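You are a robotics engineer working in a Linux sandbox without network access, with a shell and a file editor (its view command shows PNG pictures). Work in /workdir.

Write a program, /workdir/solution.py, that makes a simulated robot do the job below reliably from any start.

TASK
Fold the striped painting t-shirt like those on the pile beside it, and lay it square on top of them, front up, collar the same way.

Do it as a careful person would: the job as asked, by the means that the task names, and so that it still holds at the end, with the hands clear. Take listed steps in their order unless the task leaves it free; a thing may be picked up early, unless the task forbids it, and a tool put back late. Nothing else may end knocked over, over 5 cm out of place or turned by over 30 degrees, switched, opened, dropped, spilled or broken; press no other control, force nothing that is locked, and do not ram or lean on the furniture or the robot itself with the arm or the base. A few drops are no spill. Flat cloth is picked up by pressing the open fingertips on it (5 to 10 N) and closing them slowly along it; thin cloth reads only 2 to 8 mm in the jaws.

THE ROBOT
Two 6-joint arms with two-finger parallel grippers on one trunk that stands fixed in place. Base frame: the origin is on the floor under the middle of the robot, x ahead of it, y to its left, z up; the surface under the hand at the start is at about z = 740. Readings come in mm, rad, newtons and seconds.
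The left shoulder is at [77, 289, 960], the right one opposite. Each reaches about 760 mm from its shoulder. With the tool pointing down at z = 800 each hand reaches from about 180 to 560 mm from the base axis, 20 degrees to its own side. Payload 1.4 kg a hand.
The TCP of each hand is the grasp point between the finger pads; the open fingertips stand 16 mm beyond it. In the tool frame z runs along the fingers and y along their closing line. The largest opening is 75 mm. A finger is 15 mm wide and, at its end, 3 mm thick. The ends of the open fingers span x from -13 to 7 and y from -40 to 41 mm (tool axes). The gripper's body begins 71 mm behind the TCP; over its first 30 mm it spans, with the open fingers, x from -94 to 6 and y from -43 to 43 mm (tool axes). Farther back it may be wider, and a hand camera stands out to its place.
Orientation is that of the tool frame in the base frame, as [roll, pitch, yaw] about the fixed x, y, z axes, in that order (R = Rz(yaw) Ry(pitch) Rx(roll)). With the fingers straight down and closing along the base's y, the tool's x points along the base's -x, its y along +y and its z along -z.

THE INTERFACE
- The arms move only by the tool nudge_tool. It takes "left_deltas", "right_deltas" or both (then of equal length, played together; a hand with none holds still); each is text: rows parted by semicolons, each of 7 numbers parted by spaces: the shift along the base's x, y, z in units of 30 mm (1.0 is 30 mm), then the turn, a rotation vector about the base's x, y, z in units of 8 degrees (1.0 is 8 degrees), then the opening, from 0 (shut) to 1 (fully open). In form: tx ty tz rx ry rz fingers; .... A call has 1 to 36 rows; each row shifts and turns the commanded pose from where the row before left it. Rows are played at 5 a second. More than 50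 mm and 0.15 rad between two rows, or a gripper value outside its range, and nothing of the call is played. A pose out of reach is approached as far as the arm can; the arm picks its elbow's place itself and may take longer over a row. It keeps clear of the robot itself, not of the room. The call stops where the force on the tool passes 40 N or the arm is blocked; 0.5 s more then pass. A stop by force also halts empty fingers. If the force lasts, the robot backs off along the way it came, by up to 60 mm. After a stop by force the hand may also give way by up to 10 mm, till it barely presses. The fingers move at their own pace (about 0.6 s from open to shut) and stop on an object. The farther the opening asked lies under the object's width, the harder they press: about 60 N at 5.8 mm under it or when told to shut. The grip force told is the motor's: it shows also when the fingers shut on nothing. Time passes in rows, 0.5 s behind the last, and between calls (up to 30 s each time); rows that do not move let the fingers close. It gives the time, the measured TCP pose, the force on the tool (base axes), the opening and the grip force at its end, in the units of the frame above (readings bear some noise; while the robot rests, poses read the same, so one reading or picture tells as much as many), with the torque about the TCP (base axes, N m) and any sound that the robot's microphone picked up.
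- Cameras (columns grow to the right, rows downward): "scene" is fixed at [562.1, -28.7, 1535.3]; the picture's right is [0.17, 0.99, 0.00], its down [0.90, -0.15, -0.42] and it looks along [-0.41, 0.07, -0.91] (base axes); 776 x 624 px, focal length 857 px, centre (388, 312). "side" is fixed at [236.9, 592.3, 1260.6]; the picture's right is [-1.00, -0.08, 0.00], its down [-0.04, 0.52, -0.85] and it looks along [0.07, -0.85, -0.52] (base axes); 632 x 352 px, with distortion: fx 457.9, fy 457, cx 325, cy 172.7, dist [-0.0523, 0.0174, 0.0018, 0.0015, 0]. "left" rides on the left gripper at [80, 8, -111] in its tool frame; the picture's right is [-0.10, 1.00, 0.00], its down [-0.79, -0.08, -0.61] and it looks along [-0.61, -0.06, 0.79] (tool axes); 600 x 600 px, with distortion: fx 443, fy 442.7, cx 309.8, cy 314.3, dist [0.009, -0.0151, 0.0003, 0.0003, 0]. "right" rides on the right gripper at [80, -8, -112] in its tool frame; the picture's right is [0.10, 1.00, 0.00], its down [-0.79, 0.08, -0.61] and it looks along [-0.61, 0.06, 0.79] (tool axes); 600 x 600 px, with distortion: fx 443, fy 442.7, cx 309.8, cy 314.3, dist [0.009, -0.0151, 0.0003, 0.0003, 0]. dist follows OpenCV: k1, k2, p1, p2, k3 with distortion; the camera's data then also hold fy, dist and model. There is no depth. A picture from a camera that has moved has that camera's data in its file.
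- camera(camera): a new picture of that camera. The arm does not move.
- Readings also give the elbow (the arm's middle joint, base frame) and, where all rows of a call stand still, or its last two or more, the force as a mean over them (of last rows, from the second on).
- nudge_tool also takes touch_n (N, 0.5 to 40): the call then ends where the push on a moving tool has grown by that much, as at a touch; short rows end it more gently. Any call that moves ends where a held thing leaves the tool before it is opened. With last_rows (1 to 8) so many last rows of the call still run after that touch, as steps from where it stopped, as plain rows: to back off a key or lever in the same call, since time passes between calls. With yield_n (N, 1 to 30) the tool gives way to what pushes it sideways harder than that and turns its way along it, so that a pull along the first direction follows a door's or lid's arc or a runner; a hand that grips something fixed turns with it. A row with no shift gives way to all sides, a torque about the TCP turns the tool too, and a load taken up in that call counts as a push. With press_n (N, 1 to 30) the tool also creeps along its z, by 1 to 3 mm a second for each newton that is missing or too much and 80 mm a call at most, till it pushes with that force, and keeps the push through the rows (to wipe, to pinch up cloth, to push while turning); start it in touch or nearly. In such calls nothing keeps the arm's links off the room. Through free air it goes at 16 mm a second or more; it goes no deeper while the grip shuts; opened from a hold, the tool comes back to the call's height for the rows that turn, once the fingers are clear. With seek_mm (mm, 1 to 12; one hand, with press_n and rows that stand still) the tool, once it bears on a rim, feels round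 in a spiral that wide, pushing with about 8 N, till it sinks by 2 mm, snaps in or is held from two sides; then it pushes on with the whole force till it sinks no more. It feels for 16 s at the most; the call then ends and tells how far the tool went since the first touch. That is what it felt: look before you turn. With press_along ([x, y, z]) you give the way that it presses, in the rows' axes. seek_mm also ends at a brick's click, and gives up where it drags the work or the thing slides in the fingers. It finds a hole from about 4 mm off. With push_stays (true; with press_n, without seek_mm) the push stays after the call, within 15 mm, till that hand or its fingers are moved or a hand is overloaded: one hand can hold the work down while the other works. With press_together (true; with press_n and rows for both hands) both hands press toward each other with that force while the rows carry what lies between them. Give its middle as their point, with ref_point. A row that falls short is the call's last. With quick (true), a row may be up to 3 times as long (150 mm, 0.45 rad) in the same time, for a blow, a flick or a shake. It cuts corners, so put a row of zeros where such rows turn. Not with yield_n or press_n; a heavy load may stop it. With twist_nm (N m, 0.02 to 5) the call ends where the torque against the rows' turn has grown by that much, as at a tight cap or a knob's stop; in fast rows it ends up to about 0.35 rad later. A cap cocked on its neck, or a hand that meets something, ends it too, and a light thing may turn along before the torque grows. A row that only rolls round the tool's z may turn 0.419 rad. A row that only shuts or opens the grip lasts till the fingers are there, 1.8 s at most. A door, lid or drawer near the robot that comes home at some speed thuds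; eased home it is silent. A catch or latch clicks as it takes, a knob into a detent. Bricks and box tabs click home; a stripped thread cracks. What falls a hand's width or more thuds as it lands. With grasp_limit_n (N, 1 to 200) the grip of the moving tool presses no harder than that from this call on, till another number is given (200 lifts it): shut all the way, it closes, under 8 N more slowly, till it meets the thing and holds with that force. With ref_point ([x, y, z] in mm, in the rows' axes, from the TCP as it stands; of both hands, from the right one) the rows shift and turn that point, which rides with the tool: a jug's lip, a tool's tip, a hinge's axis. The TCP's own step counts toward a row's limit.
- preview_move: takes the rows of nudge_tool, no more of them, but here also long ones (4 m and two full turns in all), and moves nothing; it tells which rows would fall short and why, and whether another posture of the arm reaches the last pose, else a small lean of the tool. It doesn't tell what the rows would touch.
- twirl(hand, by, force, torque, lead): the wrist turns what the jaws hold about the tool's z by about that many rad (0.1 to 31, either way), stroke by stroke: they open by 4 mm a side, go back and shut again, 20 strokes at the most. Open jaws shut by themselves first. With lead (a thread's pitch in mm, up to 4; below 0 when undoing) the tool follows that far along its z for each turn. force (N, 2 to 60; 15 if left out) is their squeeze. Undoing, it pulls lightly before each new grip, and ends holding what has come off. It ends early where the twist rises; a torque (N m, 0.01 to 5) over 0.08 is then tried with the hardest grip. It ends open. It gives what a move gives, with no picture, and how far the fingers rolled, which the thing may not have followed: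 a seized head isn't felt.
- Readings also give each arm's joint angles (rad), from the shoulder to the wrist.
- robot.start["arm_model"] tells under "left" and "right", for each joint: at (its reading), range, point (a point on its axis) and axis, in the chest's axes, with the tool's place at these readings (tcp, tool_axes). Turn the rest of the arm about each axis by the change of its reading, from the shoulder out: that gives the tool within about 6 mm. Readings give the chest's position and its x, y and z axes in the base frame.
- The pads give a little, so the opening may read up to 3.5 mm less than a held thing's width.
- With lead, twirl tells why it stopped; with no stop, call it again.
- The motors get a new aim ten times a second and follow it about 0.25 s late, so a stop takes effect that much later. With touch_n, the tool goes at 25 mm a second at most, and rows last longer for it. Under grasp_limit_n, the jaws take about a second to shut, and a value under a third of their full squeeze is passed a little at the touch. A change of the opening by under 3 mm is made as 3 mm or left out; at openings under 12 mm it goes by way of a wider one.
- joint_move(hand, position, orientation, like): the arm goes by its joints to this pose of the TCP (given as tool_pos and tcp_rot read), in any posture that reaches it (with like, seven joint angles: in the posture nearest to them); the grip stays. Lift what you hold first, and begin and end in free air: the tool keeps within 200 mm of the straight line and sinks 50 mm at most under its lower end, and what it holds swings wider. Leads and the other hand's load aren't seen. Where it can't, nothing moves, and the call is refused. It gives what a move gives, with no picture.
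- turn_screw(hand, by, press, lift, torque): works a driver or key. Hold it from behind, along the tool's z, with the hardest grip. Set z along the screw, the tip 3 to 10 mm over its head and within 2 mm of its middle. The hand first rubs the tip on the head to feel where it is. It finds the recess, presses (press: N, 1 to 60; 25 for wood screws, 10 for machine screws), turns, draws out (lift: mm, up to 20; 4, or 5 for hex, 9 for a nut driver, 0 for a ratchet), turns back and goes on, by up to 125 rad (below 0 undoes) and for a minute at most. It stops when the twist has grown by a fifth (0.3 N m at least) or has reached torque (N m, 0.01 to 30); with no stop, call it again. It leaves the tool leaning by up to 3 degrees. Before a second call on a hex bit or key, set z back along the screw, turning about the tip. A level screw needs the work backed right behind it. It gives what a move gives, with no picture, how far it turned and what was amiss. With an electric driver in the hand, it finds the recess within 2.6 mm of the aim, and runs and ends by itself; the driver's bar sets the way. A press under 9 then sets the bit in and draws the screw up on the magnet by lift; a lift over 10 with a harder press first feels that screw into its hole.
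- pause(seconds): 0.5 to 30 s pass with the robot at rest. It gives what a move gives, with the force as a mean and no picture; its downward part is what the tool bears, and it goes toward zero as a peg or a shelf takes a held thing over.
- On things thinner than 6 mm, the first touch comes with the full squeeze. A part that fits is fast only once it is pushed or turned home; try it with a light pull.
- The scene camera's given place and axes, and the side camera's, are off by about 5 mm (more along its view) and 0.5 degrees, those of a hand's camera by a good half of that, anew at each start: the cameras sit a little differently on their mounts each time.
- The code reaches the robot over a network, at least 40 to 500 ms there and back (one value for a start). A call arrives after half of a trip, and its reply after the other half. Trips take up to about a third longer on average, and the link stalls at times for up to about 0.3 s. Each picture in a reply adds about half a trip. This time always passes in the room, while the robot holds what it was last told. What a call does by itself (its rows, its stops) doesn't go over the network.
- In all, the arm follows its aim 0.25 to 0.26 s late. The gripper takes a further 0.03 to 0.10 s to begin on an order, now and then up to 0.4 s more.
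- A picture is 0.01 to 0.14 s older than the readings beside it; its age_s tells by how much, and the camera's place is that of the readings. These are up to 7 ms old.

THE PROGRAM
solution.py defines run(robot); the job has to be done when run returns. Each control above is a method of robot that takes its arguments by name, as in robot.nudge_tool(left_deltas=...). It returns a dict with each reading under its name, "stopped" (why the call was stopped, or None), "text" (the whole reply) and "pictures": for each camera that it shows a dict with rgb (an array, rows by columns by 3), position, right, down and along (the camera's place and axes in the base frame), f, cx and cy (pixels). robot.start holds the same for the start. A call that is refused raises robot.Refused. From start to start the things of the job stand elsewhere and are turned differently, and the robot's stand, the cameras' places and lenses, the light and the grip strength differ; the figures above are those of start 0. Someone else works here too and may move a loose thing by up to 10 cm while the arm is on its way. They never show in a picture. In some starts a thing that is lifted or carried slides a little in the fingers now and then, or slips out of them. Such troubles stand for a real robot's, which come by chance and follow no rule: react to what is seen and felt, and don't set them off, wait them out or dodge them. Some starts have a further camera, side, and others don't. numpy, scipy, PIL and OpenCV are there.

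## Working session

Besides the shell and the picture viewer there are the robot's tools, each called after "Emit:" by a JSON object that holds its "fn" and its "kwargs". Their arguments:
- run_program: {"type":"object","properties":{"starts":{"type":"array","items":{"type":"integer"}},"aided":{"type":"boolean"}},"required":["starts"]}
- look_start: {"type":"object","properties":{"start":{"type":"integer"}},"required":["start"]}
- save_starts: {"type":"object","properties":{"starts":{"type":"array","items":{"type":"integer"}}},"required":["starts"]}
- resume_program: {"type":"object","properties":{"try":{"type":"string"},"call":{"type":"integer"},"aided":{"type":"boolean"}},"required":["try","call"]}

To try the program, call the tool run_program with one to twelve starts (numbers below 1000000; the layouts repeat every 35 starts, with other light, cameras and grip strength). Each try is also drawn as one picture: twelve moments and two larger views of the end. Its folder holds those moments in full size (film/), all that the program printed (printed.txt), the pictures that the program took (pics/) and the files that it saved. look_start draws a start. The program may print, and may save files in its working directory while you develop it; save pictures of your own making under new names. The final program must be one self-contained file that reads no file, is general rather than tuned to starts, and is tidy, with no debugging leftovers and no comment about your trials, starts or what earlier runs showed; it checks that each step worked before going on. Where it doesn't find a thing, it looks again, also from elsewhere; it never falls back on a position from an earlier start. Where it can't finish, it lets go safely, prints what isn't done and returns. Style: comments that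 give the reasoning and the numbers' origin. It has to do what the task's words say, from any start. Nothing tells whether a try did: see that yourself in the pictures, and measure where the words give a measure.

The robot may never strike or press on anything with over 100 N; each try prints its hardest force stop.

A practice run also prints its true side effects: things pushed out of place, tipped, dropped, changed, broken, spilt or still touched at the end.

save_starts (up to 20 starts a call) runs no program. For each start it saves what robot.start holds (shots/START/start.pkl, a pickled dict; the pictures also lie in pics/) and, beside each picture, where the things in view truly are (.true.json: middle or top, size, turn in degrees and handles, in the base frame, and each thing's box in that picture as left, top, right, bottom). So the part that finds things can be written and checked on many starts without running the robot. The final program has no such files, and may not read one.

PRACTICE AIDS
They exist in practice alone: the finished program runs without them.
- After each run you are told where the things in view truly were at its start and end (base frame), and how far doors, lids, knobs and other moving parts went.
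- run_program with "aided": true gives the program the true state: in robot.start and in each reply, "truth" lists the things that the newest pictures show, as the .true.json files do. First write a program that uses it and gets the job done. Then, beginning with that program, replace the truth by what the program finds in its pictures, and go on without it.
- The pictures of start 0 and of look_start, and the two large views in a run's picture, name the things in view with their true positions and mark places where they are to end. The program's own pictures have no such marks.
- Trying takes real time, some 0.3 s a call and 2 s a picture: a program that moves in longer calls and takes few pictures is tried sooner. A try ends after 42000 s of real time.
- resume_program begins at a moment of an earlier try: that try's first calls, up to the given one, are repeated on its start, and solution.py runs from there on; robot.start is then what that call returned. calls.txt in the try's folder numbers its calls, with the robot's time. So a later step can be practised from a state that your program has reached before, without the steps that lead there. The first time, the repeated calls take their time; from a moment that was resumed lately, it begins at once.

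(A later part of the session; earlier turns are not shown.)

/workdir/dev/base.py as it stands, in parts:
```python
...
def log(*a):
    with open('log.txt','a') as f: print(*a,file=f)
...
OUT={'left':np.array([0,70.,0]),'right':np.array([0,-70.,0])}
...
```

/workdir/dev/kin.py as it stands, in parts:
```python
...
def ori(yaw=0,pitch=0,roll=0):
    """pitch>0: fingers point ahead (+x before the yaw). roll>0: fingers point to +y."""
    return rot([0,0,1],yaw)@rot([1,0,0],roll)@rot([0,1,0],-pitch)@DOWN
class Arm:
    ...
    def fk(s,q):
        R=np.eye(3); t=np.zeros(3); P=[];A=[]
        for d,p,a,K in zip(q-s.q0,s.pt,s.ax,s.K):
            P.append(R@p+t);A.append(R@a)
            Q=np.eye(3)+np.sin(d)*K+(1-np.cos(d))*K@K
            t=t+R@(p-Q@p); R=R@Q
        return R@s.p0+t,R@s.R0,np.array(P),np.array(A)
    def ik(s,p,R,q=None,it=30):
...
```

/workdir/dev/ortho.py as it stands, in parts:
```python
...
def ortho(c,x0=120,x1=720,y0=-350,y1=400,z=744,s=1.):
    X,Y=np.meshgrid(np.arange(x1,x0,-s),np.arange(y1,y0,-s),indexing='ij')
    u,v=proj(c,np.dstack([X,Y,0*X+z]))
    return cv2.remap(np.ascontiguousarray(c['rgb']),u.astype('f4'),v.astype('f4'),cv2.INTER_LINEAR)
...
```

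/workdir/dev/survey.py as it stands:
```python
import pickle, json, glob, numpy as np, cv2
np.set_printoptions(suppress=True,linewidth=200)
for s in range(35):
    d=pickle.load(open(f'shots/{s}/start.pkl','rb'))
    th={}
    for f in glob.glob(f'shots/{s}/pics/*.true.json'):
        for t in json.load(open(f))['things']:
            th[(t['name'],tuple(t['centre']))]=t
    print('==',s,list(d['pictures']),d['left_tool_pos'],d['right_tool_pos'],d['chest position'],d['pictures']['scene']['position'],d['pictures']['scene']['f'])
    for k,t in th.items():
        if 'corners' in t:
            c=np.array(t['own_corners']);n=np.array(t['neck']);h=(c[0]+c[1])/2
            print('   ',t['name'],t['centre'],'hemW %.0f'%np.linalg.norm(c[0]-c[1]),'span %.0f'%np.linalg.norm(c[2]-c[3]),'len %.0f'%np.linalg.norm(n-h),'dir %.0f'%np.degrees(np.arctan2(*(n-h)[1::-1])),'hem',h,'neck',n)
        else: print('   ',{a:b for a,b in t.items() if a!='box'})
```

View /workdir/dev/m1.png

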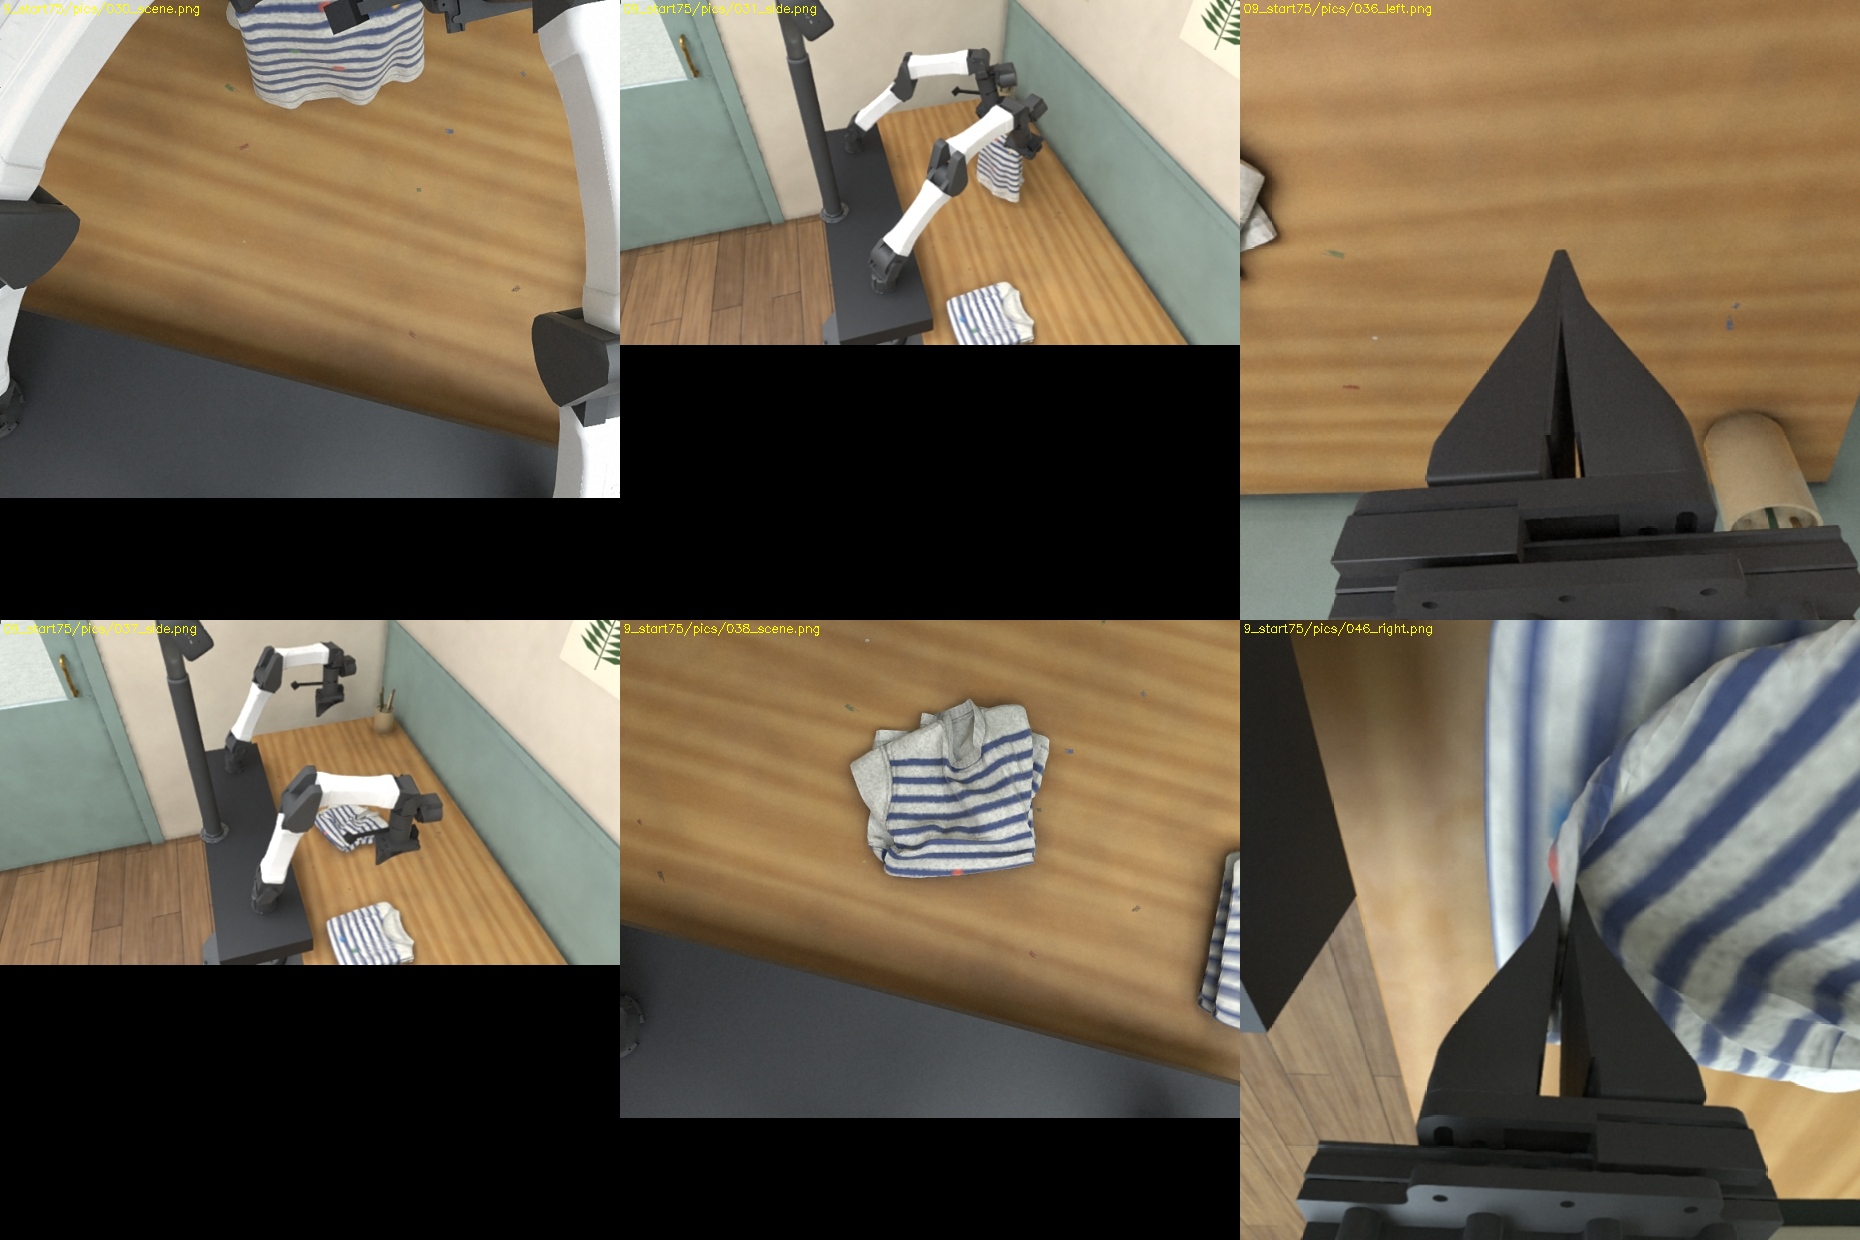

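```bash
cd /workdir
for s in 5 40 75 110 20 55 90 24 59 94 29 64; do python3 - <<E
import re,os,time
t=sum(int(x) for x in re.findall(r'real (\d+)',open('runs/009_start$s/log.txt').read()))
print($s,t//60,time.strftime('%H:%M',time.gmtime(os.path.getmtime('runs/009_start$s/log.txt'))),time.strftime('%H:%M',time.gmtime(os.path.getmtime('runs/009_start$s/film.png'))))
E
done; python3 dev/survey.py; cat runs/009_start5/calls.txt | head -12 | cut -c1-150
```

```text
5 29 23:32 00:00
40 28 23:32 00:00
75 48 23:52 00:00
110 32 23:35 00:00
20 38 23:45 00:00
55 13 23:17 00:00
90 31 23:35 00:00
24 37 23:40 00:00
59 38 23:41 00:00
94 19 23:23 00:00
29 17 23:21 00:00
64 20 23:24 00:00
== 0 ['scene', 'right', 'left', 'side'] [313.8, 110.1, 952.6] [262.3, -79.1, 1006.2] [0.1, -0.0, 960.1] [ 562.1  -28.7 1535.3] 857.2
    striped t-shirt [445.0, 49.0, 742.0] hemW 333 span 504 len 434 dir 7 hem [215.5  20.  742. ] neck [646.  74. 742.]
    {'name': 'folded striped t-shirt', 'centre': [330.0, -425.0, 771.0], 'size': [189.0, 229.0, 21.0], 'yaw': -89.0, 'tilt': 0, 'foot_top_z': [761.0, 782.0]}
    {'name': 'folded striped t-shirt', 'centre': [340.0, -421.0, 750.0], 'size': [189.0, 229.0, 21.0], 'yaw': -91.0, 'tilt': 0, 'foot_top_z': [738.0, 762.0]}
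== 1 ['scene', 'right', 'left', 'side'] [350.4, 180.6, 952.4] [261.3, -76.8, 998.6] [0.0, 0.1, 959.9] [ 207.2   83.5 1584.4] 857.2
    striped t-shirt [411.0, -8.0, 742.0] hemW 333 span 505 len 434 dir 1 hem [180.  -11.5 742. ] neck [614.  -4. 742.]
    {'name': 'folded striped t-shirt', 'centre': [330.0, -425.0, 771.0], 'size': [189.0, 229.0, 21.0], 'yaw': -89.0, 'tilt': 0, 'foot_top_z': [761.0, 782.0]}
    {'name': 'folded striped t-shirt', 'centre': [340.0, -421.0, 750.0], 'size': [189.0, 229.0, 21.0], 'yaw': -91.0, 'tilt': 0, 'foot_top_z': [738.0, 762.0]}
== 2 ['scene', 'right', 'left', 'side'] [315.6, 106.8, 974.1] [305.9, -132.1, 987.1] [0.1, -0.1, 959.9] [  -2.8   27.2 1892.9] 857.2
    striped t-shirt [430.0, 9.0, 742.0] hemW 333 span 505 len 435 dir -10 hem [202.  51. 742.] neck [630. -27. 742.]
    {'name': 'folded striped t-shirt', 'centre': [330.0, -475.0, 771.0], 'size': [189.0, 229.0, 21.0], 'yaw': -89.0, 'tilt': 0, 'foot_top_z': [761.0, 782.0]}
    {'name': 'folded striped t-shirt', 'centre': [340.0, -471.0, 750.0], 'size': [189.0, 229.0, 21.0], 'yaw': -91.0, 'tilt': 0, 'foot_top_z': [738.0, 762.0]}
== 3 ['scene', 'right', 'left', 'side'] [307.5, 132.4, 981.1] [252.0, -105.4, 1018.9] [-0.0, 0.0, 960.0] [ 281.6  -10.  1595.9] 857.2
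    striped t-shirt [484.0, -62.0, 742.0] hemW 333 span 505 len 434 dir 5 hem [253.5 -83.  742. ] neck [686. -44. 742.]
== 4 ['scene', 'right', 'left', 'side'] [327.5, 222.0, 952.0] [325.1, -77.8, 952.2] [-0.0, 0.1, 959.9] [ 125.5  249.3 1549.8] 857.2
    striped t-shirt [473.0, 106.0, 742.0] hemW 334 span 505 len 434 dir 7 hem [243.5  76.5 742. ] neck [674. 132. 742.]
    {'name': 'folded striped t-shirt', 'centre': [330.0, -375.0, 771.0], 'size': [189.0, 229.0, 21.0], 'yaw': -89.0, 'tilt': 0, 'foot_top_z': [761.0, 782.0]}
    {'name': 'folded striped t-shirt', 'centre': [340.0, -371.0, 750.0], 'size': [189.0, 229.0, 21.0], 'yaw': -91.0, 'tilt': 0, 'foot_top_z': [738.0, 762.0]}
== 5 ['scene', 'right', 'left', 'side'] [362.0, 157.9, 951.5] [304.5, -137.1, 984.9] [0.0, 0.1, 960.1] [ 219.  -124.7 1575. ] 857.2
    striped t-shirt [455.0, 38.0, 742.0] hemW 332 span 505 len 435 dir 23 hem [242.  -54.5 742. ] neck [641. 118. 742.]
    {'name': 'folded striped t-shirt', 'centre': [330.0, -425.0, 771.0], 'size': [189.0, 229.0, 21.0], 'yaw': -89.0, 'tilt': 0, 'foot_top_z': [761.0, 782.0]}
    {'name': 'folded striped t-shirt', 'centre': [340.0, -421.0, 750.0], 'size': [189.0, 229.0, 21.0], 'yaw': -91.0, 'tilt': 0, 'foot_top_z': [738.0, 762.0]}
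== 6 ['scene', 'right', 'left', 'side'] [303.5, 251.0, 978.9] [268.8, -41.4, 952.1] [0.1, -0.1, 960.0] [ 201.3  276.7 1560.4] 857.2
    striped t-shirt [442.0, 68.0, 742.0] hemW 333 span 505 len 435 dir 1 hem [210.5  65.5 742. ] neck [645.  71. 742.]
    {'name': 'folded striped t-shirt', 'centre': [330.0, -325.0, 771.0], 'size': [189.0, 229.0, 21.0], 'yaw': -89.0, 'tilt': 0, 'foot_top_z': [761.0, 782.0]}
    {'name': 'folded striped t-shirt', 'centre': [340.0, -321.0, 750.0], 'size': [189.0, 229.0, 21.0], 'yaw': -91.0, 'tilt': 0, 'foot_top_z': [738.0, 762.0]}
== 7 ['scene', 'right', 'left', 'side'] [298.1, 150.1, 981.8] [320.5, -94.5, 952.9] [-0.1, 0.1, 959.8] [ 209.7 -146.2 1573.5] 857.2
    striped t-shirt [446.0, 98.0, 742.0] hemW 333 span 504 len 435 dir 12 hem [219.  52. 742.] neck [645. 139. 742.]
    {'name': 'folded striped t-shirt', 'centre': [330.0, -375.0, 771.0], 'size': [189.0, 229.0, 21.0], 'yaw': -89.0, 'tilt': 0, 'foot_top_z': [761.0, 782.0]}
    {'name': 'folded striped t-shirt', 'centre': [340.0, -371.0, 750.0], 'size': [189.0, 229.0, 21.0], 'yaw': -91.0, 'tilt': 0, 'foot_top_z': [738.0, 762.0]}
== 8 ['scene', 'right', 'left', 'side'] [301.2, 144.5, 996.1] [353.4, -175.6, 952.2] [0.1, -0.1, 960.3] [ 239.    10.8 1604. ] 857.2
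    striped t-shirt [457.0, 64.0, 742.0] hemW 333 span 504 len 434 dir 2 hem [226.   56.5 742. ] neck [660.  71. 742.]
    {'name': 'folded striped t-shirt', 'centre': [330.0, -425.0, 771.0], 'size': [189.0, 229.0, 21.0], 'yaw': -89.0, 'tilt': 0, 'foot_top_z': [761.0, 782.0]}
    {'name': 'folded striped t-shirt', 'centre': [340.0, -421.0, 750.0], 'size': [189.0, 229.0, 21.0], 'yaw': -91.0, 'tilt': 0, 'foot_top_z': [738.0, 762.0]}
== 9 ['scene', 'right', 'left', 'side'] [312.3, 242.2, 998.6] [325.1, -75.3, 952.0] [0.1, -0.1, 959.9] [ 377.3  -13.6 1575.6] 857.2
    striped t-shirt [528.0, 93.0, 742.0] hemW 333 span 505 len 435 dir -2 hem [296.5 100.5 742. ] neck [731.  87. 742.]
    {'name': 'folded striped t-shirt', 'centre': [430.0, -325.0, 771.0], 'size': [189.0, 229.0, 21.0], 'yaw': -89.0, 'tilt': 0, 'foot_top_z': [761.0, 782.0]}
    {'name': 'folded striped t-shirt', 'centre': [440.0, -320.0, 750.0], 'size': [189.0, 229.0, 21.0], 'yaw': -91.0, 'tilt': 0, 'foot_top_z': [738.0, 762.0]}
== 10 ['scene', 'right', 'left', 'side'] [264.2, 66.8, 973.7] [350.6, -181.5, 952.0] [-0.1, 0.1, 960.1] [ 107.  -160.5 1546.3] 857.2
    striped t-shirt [509.0, -4.0, 742.0] hemW 333 span 505 len 435 dir -4 hem [278.  11. 742.] neck [712. -18. 742.]
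    {'name': 'folded striped t-shirt', 'centre': [380.0, -475.0, 771.0], 'size': [189.0, 229.0, 21.0], 'yaw': -89.0, 'tilt': 0, 'foot_top_z': [761.0, 782.0]}
    {'name': 'folded striped t-shirt', 'centre': [390.0, -471.0, 750.0], 'size': [189.0, 229.0, 21.0], 'yaw': -91.0, 'tilt': 0, 'foot_top_z': [738.0, 762.0]}
== 11 ['scene', 'right', 'left', 'side'] [281.7, 178.8, 1004.6] [316.0, -105.1, 976.3] [-0.1, -0.1, 960.0] [ 138.7   19.7 1577.5] 857.2
    striped t-shirt [466.0, 78.0, 742.0] hemW 333 span 505 len 434 dir 3 hem [235.   67.5 742. ] neck [669.  88. 742.]
    {'name': 'folded striped t-shirt', 'centre': [330.0, -375.0, 771.0], 'size': [189.0, 229.0, 21.0], 'yaw': -89.0, 'tilt': 0, 'foot_top_z': [761.0, 782.0]}
    {'name': 'folded striped t-shirt', 'centre': [340.0, -371.0, 750.0], 'size': [189.0, 229.0, 21.0], 'yaw': -91.0, 'tilt': 0, 'foot_top_z': [738.0, 762.0]}
== 12 ['scene', 'right', 'left', 'side'] [320.5, 229.0, 951.7] [267.7, -54.7, 951.7] [0.1, -0.0, 960.1] [ 154.8  120.2 1576.7] 857.2
    striped t-shirt [462.0, 99.0, 742.0] hemW 333 span 504 len 435 dir -6 hem [232.  125.5 742. ] neck [664.  77. 742.]
    {'name': 'folded striped t-shirt', 'centre': [330.0, -375.0, 771.0], 'size': [189.0, 229.0, 21.0], 'yaw': -89.0, 'tilt': 0, 'foot_top_z': [761.0, 782.0]}
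    {'name': 'folded striped t-shirt', 'centre': [340.0, -371.0, 750.0], 'size': [189.0, 229.0, 21.0], 'yaw': -91.0, 'tilt': 0, 'foot_top_z': [738.0, 762.0]}
== 13 ['scene', 'right', 'left', 'side'] [342.6, 198.0, 952.1] [306.2, -130.8, 1002.8] [-0.0, 0.0, 960.1] [ 242.5   29.8 1596.3] 857.2
    striped t-shirt [474.0, 17.0, 742.0] hemW 333 span 505 len 435 dir 13 hem [248.  -34.5 742. ] neck [672.  62. 742.]
    {'name': 'folded striped t-shirt', 'centre': [330.0, -425.0, 771.0], 'size': [189.0, 229.0, 21.0], 'yaw': -89.0, 'tilt': 0, 'foot_top_z': [761.0, 782.0]}
    {'name': 'folded striped t-shirt', 'centre': [340.0, -421.0, 750.0], 'size': [189.0, 229.0, 21.0], 'yaw': -91.0, 'tilt': 0, 'foot_top_z': [738.0, 762.0]}
== 14 ['scene', 'right', 'left', 'side'] [331.9, 215.5, 951.6] [267.9, -53.9, 952.0] [-0.1, -0.0, 960.2] [ 268.7  -24.8 1574.1] 857.2
    striped t-shirt [487.0, 74.0, 742.0] hemW 333 span 504 len 434 dir -9 hem [258.  110.5 742. ] neck [687.  42. 742.]
    {'name': 'folded striped t-shirt', 'centre': [380.0, -375.0, 771.0], 'size': [189.0, 229.0, 21.0], 'yaw': -89.0, 'tilt': 0, 'foot_top_z': [761.0, 782.0]}
    {'name': 'folded striped t-shirt', 'centre': [390.0, -371.0, 750.0], 'size': [189.0, 229.0, 21.0], 'yaw': -91.0, 'tilt': 0, 'foot_top_z': [738.0, 762.0]}
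== 15 ['scene', 'right', 'left', 'side'] [317.8, 98.8, 952.3] [360.0, -161.1, 952.2] [0.0, -0.0, 960.2] [ 228.8  -54.9 1595.3] 857.2
    striped t-shirt [466.0, 8.0, 742.0] hemW 333 span 504 len 435 dir 21 hem [249.5 -76.  742. ] neck [655.  82. 742.]
    {'name': 'folded striped t-shirt', 'centre': [330.0, -475.0, 771.0], 'size': [189.0, 229.0, 21.0], 'yaw': -89.0, 'tilt': 0, 'foot_top_z': [761.0, 782.0]}
    {'name': 'folded striped t-shirt', 'centre': [340.0, -471.0, 750.0], 'size': [189.0, 229.0, 21.0], 'yaw': -91.0, 'tilt': 0, 'foot_top_z': [738.0, 762.0]}
== 16 ['scene', 'right', 'left', 'side'] [307.3, 129.1, 952.2] [325.7, -222.5, 952.1] [-0.1, -0.0, 959.9] [ 248.3 -101.3 1591.7] 857.2
    striped t-shirt [441.0, 10.0, 742.0] hemW 334 span 505 len 435 dir -10 hem [212.5  48.5 742. ] neck [641. -24. 742.]
    {'name': 'folded striped t-shirt', 'centre': [330.0, -475.0, 771.0], 'size': [189.0, 229.0, 21.0], 'yaw': -89.0, 'tilt': 0, 'foot_top_z': [761.0, 782.0]}
    {'name': 'folded striped t-shirt', 'centre': [340.0, -471.0, 750.0], 'size': [189.0, 229.0, 21.0], 'yaw': -91.0, 'tilt': 0, 'foot_top_z': [738.0, 762.0]}
== 17 ['scene', 'right', 'left', 'side'] [309.9, 243.0, 987.6] [268.9, -48.1, 998.7] [0.0, 0.1, 959.9] [ 137.9  -83.9 1542.8] 857.2
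    striped t-shirt [438.0, 120.0, 742.0] hemW 333 span 505 len 434 dir 15 hem [214.5  58.5 742. ] neck [633. 174. 742.]
    {'name': 'folded striped t-shirt', 'centre': [330.0, -325.0, 771.0], 'size': [189.0, 229.0, 21.0], 'yaw': -89.0, 'tilt': 0, 'foot_top_z': [761.0, 782.0]}
    {'name': 'folded striped t-shirt', 'centre': [340.0, -321.0, 750.0], 'size': [189.0, 229.0, 21.0], 'yaw': -91.0, 'tilt': 0, 'foot_top_z': [738.0, 762.0]}
== 18 ['scene', 'right', 'left', 'side'] [270.1, 37.5, 998.4] [327.6, -219.4, 952.3] [-0.2, 0.0, 960.1] [ 141.3 -194.2 1547.1] 857.2
    striped t-shirt [493.0, -70.0, 742.0] hemW 333 span 505 len 434 dir -19 hem [274.5   7.  742. ] neck [ 684. -137.  742.]
    {'name': 'folded striped t-shirt', 'centre': [380.0, -525.0, 771.0], 'size': [189.0, 229.0, 21.0], 'yaw': -89.0, 'tilt': 0, 'foot_top_z': [761.0, 782.0]}
    {'name': 'folded striped t-shirt', 'centre': [390.0, -521.0, 750.0], 'size': [189.0, 229.0, 21.0], 'yaw': -91.0, 'tilt': 0, 'foot_top_z': [738.0, 762.0]}
== 19 ['scene', 'right', 'left', 'side'] [252.5, 100.2, 1012.9] [344.3, -192.4, 952.0] [-0.1, 0.2, 960.0] [ 245.2 -130.7 1574.8] 857.2
    striped t-shirt [485.0, -28.0, 742.0] hemW 332 span 505 len 435 dir -12 hem [258.5  19.5 742. ] neck [684. -70. 742.]
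    {'name': 'folded striped t-shirt', 'centre': [380.0, -475.0, 771.0], 'size': [189.0, 229.0, 21.0], 'yaw': -89.0, 'tilt': 0, 'foot_top_z': [761.0, 782.0]}
    {'name': 'folded striped t-shirt', 'centre': [390.0, -471.0, 750.0], 'size': [189.0, 229.0, 21.0], 'yaw': -91.0, 'tilt': 0, 'foot_top_z': [738.0, 762.0]}
== 20 ['scene', 'right', 'left', 'side'] [378.0, 193.5, 952.1] [262.3, -78.0, 989.5] [-0.0, -0.1, 960.0] [  94.2  135.  1557.7] 857.2
    striped t-shirt [459.0, 41.0, 742.0] hemW 333 span 505 len 434 dir 16 hem [236.5 -23.  742. ] neck [654.  96. 742.]
    {'name': 'folded striped t-shirt', 'centre': [330.0, -425.0, 771.0], 'size': [189.0, 229.0, 21.0], 'yaw': -89.0, 'tilt': 0, 'foot_top_z': [761.0, 782.0]}
    {'name': 'folded striped t-shirt', 'centre': [340.0, -421.0, 750.0], 'size': [189.0, 229.0, 21.0], 'yaw': -91.0, 'tilt': 0, 'foot_top_z': [738.0, 762.0]}
== 21 ['scene', 'right', 'left', 'side'] [296.5, 153.1, 1004.7] [318.6, -95.8, 952.0] [-0.1, -0.2, 960.1] [ 204.7    3.2 1577.5] 857.2
    striped t-shirt [411.0, 65.0, 742.0] hemW 333 span 505 len 434 dir 3 hem [180.   54.5 742. ] neck [614.  75. 742.]
    {'name': 'folded striped t-shirt', 'centre': [330.0, -425.0, 771.0], 'size': [189.0, 229.0, 21.0], 'yaw': -89.0, 'tilt': 0, 'foot_top_z': [761.0, 782.0]}
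    {'name': 'folded striped t-shirt', 'centre': [340.0, -421.0, 750.0], 'size': [189.0, 229.0, 21.0], 'yaw': -91.0, 'tilt': 0, 'foot_top_z': [738.0, 762.0]}
== 22 ['scene', 'right', 'left', 'side'] [305.1, 138.9, 974.2] [310.2, -124.5, 952.5] [-0.1, 0.1, 960.0] [  53.1 -103.5 1537.3] 857.2
    striped t-shirt [418.0, 41.0, 742.0] hemW 333 span 505 len 434 dir -5 hem [187.5  63.  742. ] neck [620.  22. 742.]
    {'name': 'folded striped t-shirt', 'centre': [330.0, -425.0, 771.0], 'size': [189.0, 229.0, 21.0], 'yaw': -89.0, 'tilt': 0, 'foot_top_z': [761.0, 782.0]}
    {'name': 'folded striped t-shirt', 'centre': [340.0, -421.0, 750.0], 'size': [189.0, 229.0, 21.0], 'yaw': -91.0, 'tilt': 0, 'foot_top_z': [738.0, 762.0]}
== 23 ['scene', 'right', 'left', 'side'] [295.4, 156.5, 1009.3] [352.1, -178.0, 952.2] [0.0, 0.1, 960.0] [ 211.9  -72.  1575.3] 857.2
    striped t-shirt [402.0, 40.0, 742.0] hemW 332 span 504 len 435 dir 2 hem [170.5  33.  742. ] neck [605.  47. 742.]
    {'name': 'folded striped t-shirt', 'centre': [330.0, -425.0, 771.0], 'size': [189.0, 229.0, 21.0], 'yaw': -89.0, 'tilt': 0, 'foot_top_z': [761.0, 782.0]}
    {'name': 'folded striped t-shirt', 'centre': [340.0, -421.0, 750.0], 'size': [189.0, 229.0, 21.0], 'yaw': -91.0, 'tilt': 0, 'foot_top_z': [738.0, 762.0]}
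== 24 ['scene', 'right', 'left', 'side'] [313.1, 113.2, 952.5] [306.5, -133.0, 952.7] [-0.1, 0.0, 959.9] [ 207.3  -24.5 1589.8] 857.2
    striped t-shirt [462.0, 21.0, 742.0] hemW 333 span 505 len 434 dir 16 hem [239.  -42.5 742. ] neck [657.  76. 742.]
    {'name': 'folded striped t-shirt', 'centre': [330.0, -425.0, 771.0], 'size': [189.0, 229.0, 21.0], 'yaw': -89.0, 'tilt': 0, 'foot_top_z': [761.0, 782.0]}
    {'name': 'folded striped t-shirt', 'centre': [340.0, -421.0, 750.0], 'size': [189.0, 229.0, 21.0], 'yaw': -91.0, 'tilt': 0, 'foot_top_z': [738.0, 762.0]}
== 25 ['scene', 'right', 'left', 'side'] [330.3, 213.8, 986.9] [325.9, -74.7, 951.6] [-0.2, 0.0, 959.9] [ 148.  -155.4 1539. ] 857.2
    striped t-shirt [444.0, 118.0, 742.0] hemW 333 span 505 len 434 dir -11 hem [217. 163. 742.] neck [643.  78. 742.]
    {'name': 'folded striped t-shirt', 'centre': [330.0, -375.0, 771.0], 'size': [189.0, 229.0, 21.0], 'yaw': -89.0, 'tilt': 0, 'foot_top_z': [761.0, 782.0]}
    {'name': 'folded striped t-shirt', 'centre': [340.0, -371.0, 750.0], 'size': [189.0, 229.0, 21.0], 'yaw': -91.0, 'tilt': 0, 'foot_top_z': [738.0, 762.0]}
== 26 ['scene', 'right', 'left', 'side'] [286.3, 171.6, 1006.0] [260.2, -79.6, 993.0] [-0.1, -0.0, 960.1] [  42.1  158.5 1524.1] 857.2
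    striped t-shirt [403.0, 81.0, 742.0] hemW 333 span 503 len 434 dir -1 hem [172.   85.5 742. ] neck [606.  78. 742.]
    {'name': 'folded striped t-shirt', 'centre': [330.0, -375.0, 771.0], 'size': [189.0, 229.0, 21.0], 'yaw': -89.0, 'tilt': 0, 'foot_top_z': [761.0, 782.0]}
    {'name': 'folded striped t-shirt', 'centre': [340.0, -371.0, 750.0], 'size': [189.0, 229.0, 21.0], 'yaw': -91.0, 'tilt': 0, 'foot_top_z': [738.0, 762.0]}
== 27 ['scene', 'right', 'left', 'side'] [373.1, 196.8, 952.0] [317.7, -99.2, 952.1] [0.1, -0.1, 960.0] [ 191.9   41.1 1588.5] 857.2
    striped t-shirt [462.0, 12.0, 742.0] hemW 333 span 505 len 435 dir 0 hem [230.5  10.5 742. ] neck [665.  13. 742.]
    {'name': 'folded striped t-shirt', 'centre': [330.0, -425.0, 771.0], 'size': [189.0, 229.0, 21.0], 'yaw': -89.0, 'tilt': 0, 'foot_top_z': [761.0, 782.0]}
    {'name': 'folded striped t-shirt', 'centre': [340.0, -421.0, 750.0], 'size': [189.0, 229.0, 21.0], 'yaw': -91.0, 'tilt': 0, 'foot_top_z': [738.0, 762.0]}
== 28 ['scene', 'right', 'left', 'side'] [312.9, 109.8, 952.6] [372.8, -244.5, 952.1] [-0.1, 0.1, 960.0] [ 191.3  -36.8 1566. ] 857.2
    striped t-shirt [422.0, 12.0, 742.0] hemW 333 span 504 len 435 dir 1 hem [190.5   8.5 742. ] neck [625.  15. 742.]
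    {'name': 'folded striped t-shirt', 'centre': [380.0, -475.0, 771.0], 'size': [189.0, 229.0, 21.0], 'yaw': -89.0, 'tilt': 0, 'foot_top_z': [761.0, 782.0]}
    {'name': 'folded striped t-shirt', 'centre': [390.0, -471.0, 750.0], 'size': [189.0, 229.0, 21.0], 'yaw': -91.0, 'tilt': 0, 'foot_top_z': [738.0, 762.0]}
== 29 ['scene', 'right', 'left', 'side'] [361.4, 159.6, 952.1] [356.4, -163.4, 952.6] [-0.1, 0.1, 960.0] [ 195.5  157.6 1572.1] 857.2
    striped t-shirt [460.0, 49.0, 742.0] hemW 333 span 504 len 434 dir 14 hem [235.5  -9.  742. ] neck [656.  99. 742.]
    {'name': 'folded striped t-shirt', 'centre': [330.0, -425.0, 771.0], 'size': [189.0, 229.0, 21.0], 'yaw': -89.0, 'tilt': 0, 'foot_top_z': [761.0, 782.0]}
    {'name': 'folded striped t-shirt', 'centre': [340.0, -421.0, 750.0], 'size': [189.0, 229.0, 21.0], 'yaw': -91.0, 'tilt': 0, 'foot_top_z': [738.0, 762.0]}
== 30 ['scene', 'right', 'left', 'side'] [312.3, 115.8, 977.4] [370.0, -215.4, 952.0] [0.0, -0.1, 960.1] [ 295.9 -121.  1574.2] 857.2
    striped t-shirt [436.0, -28.0, 742.0] hemW 333 span 505 len 434 dir 2 hem [205.  -36.5 742. ] neck [639. -20. 742.]
    {'name': 'folded striped t-shirt', 'centre': [380.0, -475.0, 771.0], 'size': [189.0, 229.0, 21.0], 'yaw': -89.0, 'tilt': 0, 'foot_top_z': [761.0, 782.0]}
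    {'name': 'folded striped t-shirt', 'centre': [390.0, -471.0, 750.0], 'size': [189.0, 229.0, 21.0], 'yaw': -91.0, 'tilt': 0, 'foot_top_z': [738.0, 762.0]}
== 31 ['scene', 'right', 'left', 'side'] [335.1, 210.5, 979.9] [323.1, -82.6, 952.7] [-0.0, -0.1, 960.1] [ 144.6  129.  1565.7] 857.2
    striped t-shirt [416.0, 103.0, 742.0] hemW 333 span 505 len 435 dir 0 hem [184.5 102.5 742. ] neck [619. 104. 742.]
    {'name': 'folded striped t-shirt', 'centre': [330.0, -375.0, 771.0], 'size': [189.0, 229.0, 21.0], 'yaw': -89.0, 'tilt': 0, 'foot_top_z': [761.0, 782.0]}
    {'name': 'folded striped t-shirt', 'centre': [340.0, -371.0, 750.0], 'size': [189.0, 229.0, 21.0], 'yaw': -91.0, 'tilt': 0, 'foot_top_z': [738.0, 762.0]}
== 32 ['scene', 'right', 'left', 'side'] [264.9, 63.0, 984.5] [296.8, -259.9, 1029.7] [-0.2, -0.2, 960.0] [ 222.6 -118.3 1581.1] 857.2
    striped t-shirt [435.0, -88.0, 742.0] hemW 333 span 505 len 435 dir -10 hem [207. -48. 742.] neck [ 635. -123.  742.]
    {'name': 'folded striped t-shirt', 'centre': [330.0, -525.0, 771.0], 'size': [189.0, 229.0, 21.0], 'yaw': -89.0, 'tilt': 0, 'foot_top_z': [761.0, 782.0]}
    {'name': 'folded striped t-shirt', 'centre': [340.0, -521.0, 750.0], 'size': [189.0, 229.0, 21.0], 'yaw': -91.0, 'tilt': 0, 'foot_top_z': [738.0, 762.0]}
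== 33 ['scene', 'right', 'left', 'side'] [323.9, 80.0, 952.9] [354.5, -171.7, 952.2] [0.2, 0.1, 959.9] [ 172.   -22.9 1572.1] 857.2
    striped t-shirt [488.0, 12.0, 742.0] hemW 333 span 505 len 434 dir -5 hem [258.   34.5 742. ] neck [690.  -7. 742.]
    {'name': 'folded striped t-shirt', 'centre': [380.0, -475.0, 771.0], 'size': [189.0, 229.0, 21.0], 'yaw': -89.0, 'tilt': 0, 'foot_top_z': [761.0, 782.0]}
    {'name': 'folded striped t-shirt', 'centre': [390.0, -471.0, 750.0], 'size': [189.0, 229.0, 21.0], 'yaw': -91.0, 'tilt': 0, 'foot_top_z': [738.0, 762.0]}
== 34 ['scene', 'right', 'left', 'side'] [296.1, 154.7, 1001.8] [258.9, -84.2, 1008.1] [0.0, -0.1, 959.9] [ 222.4  -43.1 1587.6] 857.2
    striped t-shirt [451.0, 79.0, 742.0] hemW 333 span 505 len 435 dir 11 hem [223.5  34.5 742. ] neck [650. 119. 742.]
    {'name': 'folded striped t-shirt', 'centre': [330.0, -375.0, 771.0], 'size': [189.0, 229.0, 21.0], 'yaw': -89.0, 'tilt': 0, 'foot_top_z': [761.0, 782.0]}
    {'name': 'folded striped t-shirt', 'centre': [340.0, -371.0, 750.0], 'size': [189.0, 229.0, 21.0], 'yaw': -91.0, 'tilt': 0, 'foot_top_z': [738.0, 762.0]}
1 0.2 s preview_move
2 4.8 s nudge_tool
3 11.9 s nudge_tool
4 13.7 s nudge_tool
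5 16.6 s nudge_tool
6 16.6 s camera
7 16.7 s camera
8 16.8 s camera
9 18.0 s nudge_tool
10 18.2 s preview_move
11 24.7 s nudge_tool
12 29.3 s nudge_tool
```

```bash
cd /workdir; cat dev/dry.py dev/build.sh; python3 - <<'E'
import pickle,numpy as np,sys
sys.path.insert(0,'dev'); from kin import *
np.set_printoptions(suppress=True,precision=2,linewidth=150)
d=pickle.load(open('shots/0/start.pkl','rb'))
a=Arm(d['arm_model']['left'],np.array([0,0,960.])); print(a.lim, a.k)
q,e=a.ik(np.array([400,300,756.]),ori(0),np.array([0,.8,1.3,.9,1.57,0])); p,R,P,A=a.fk(q); print(q,e,p,'\n',P,'\n',A)
E
python3 - <<'E'
import cv2
im=cv2.imread('/workdir/runs/009_start75/pics/037_side.png')[0:300,180:500]; a=cv2.resize(im,None,fx=3,fy=3,interpolation=cv2.INTER_CUBIC)
b=cv2.imread('/workdir/runs/009_start75/film/06_64s.png'); b=cv2.resize(b,(int(b.shape[1]*900/b.shape[0]),900))
import numpy as np; cv2.imwrite('/workdir/dev/m1.png',np.hstack([a,b]))
E
```

```text
"""Kinematic dry run of solution.py: no cloth, perfect arms."""
import sys,os,pickle,json,glob,numpy as np
from scipy.spatial.transform import Rotation as Rot
sid=int(sys.argv[1]); os.makedirs(f'/tmp/dry/start{sid}',exist_ok=True); os.chdir(f'/tmp/dry/start{sid}')
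if os.path.exists('log.txt'): os.remove('log.txt')
ns={}; exec(open('/workdir/solution.py').read(),ns)
class R:
    def __init__(s):
        s.start=pickle.load(open(f'/workdir/shots/{sid%35}/start.pkl','rb'))
        s.start['truth']=[t for f in glob.glob(f'/workdir/shots/{sid%35}/pics/*.true.json') for t in json.load(open(f))['things']]
        s.r=dict(s.start); s.arm={h:ns['Arm'](s.start['arm_model'][h],np.array([0,0,960.])) for h in ('left','right')}
    def nudge_tool(s,**k):
        for h in ('left','right'):
            if h+'_deltas' not in k: continue
            p=np.array(s.r[h+'_tool_pos']);Q=Rot.from_euler('xyz',s.r[h+'_tcp_rot']); a=s.arm[h]; qq=np.array(s.r[h+'_joint angles']); rows=k[h+'_deltas'].split(';')
            for row in rows:
                x=np.array(row.split(),float); p=p+30*x[:3];Q=Rot.from_rotvec(np.radians(8*x[3:6]))*Q
                assert np.linalg.norm(x[:3])*30<=50 and np.linalg.norm(np.radians(8*x[3:6]))<=.15
                qq[a.k]=a.ik(p,Q.as_matrix(),qq[a.k])[0]
            s.r[h+'_tool_pos']=p;s.r[h+'_tcp_rot']=Q.as_euler('xyz');s.r[h+'_joint angles']=qq;s.r[h+'_width']=75*x[6]
        s.r['time_s']+=0.2*len(rows)+0.8; s.r['text']=''; return dict(s.r)
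    def preview_move(s,**k): return {'text':''}
    def camera(s,camera): s.r['time_s']+=.3; s.n=getattr(s,'n',0)+1; return {'truth':[{'corners':0,'own_corners':[[312,-150,742],[480,-215,742]] if s.n<=3 else [[310,-160,742],[352,-175,742]],'centre':[395,45,745]}],'pictures':s.start['pictures']}
r=R(); ns['run'](r); print(sid,'time',r.r['time_s']); os.system("grep '!!' log.txt | head -%s"%(sys.argv[2] if len(sys.argv)>2 else 8))
cd /workdir; cat dev/kin.py dev/base.py dev/$1 > solution.py
[[-2.58  3.02]
 [-1.54  2.06]
 [ 0.03  3.05]
 [-1.54  1.54]
 [ 0.03  3.11]
 [-2.06  2.06]] [0, 1, 3, 4, 5, 6]
[0.   0.71 1.81 0.62 1.57 0.  ] 0.0016773381761726498 [400. 300. 756.] 
 [[  60.    300.    919.1 ]
 [  80.    300.02  960.  ]
 [ 252.22  299.97 1160.09]
 [ 444.09  299.95  996.32]
 [ 483.5   299.97  922.32]
 [ 444.04  299.99  887.02]] 
 [[ 0.  0. -1.]
 [ 0.  1.  0.]
 [ 0.  1. -0.]
 [ 0.  1. -0.]
 [ 1. -0. -0.]
 [-0.  0.  1.]]
```

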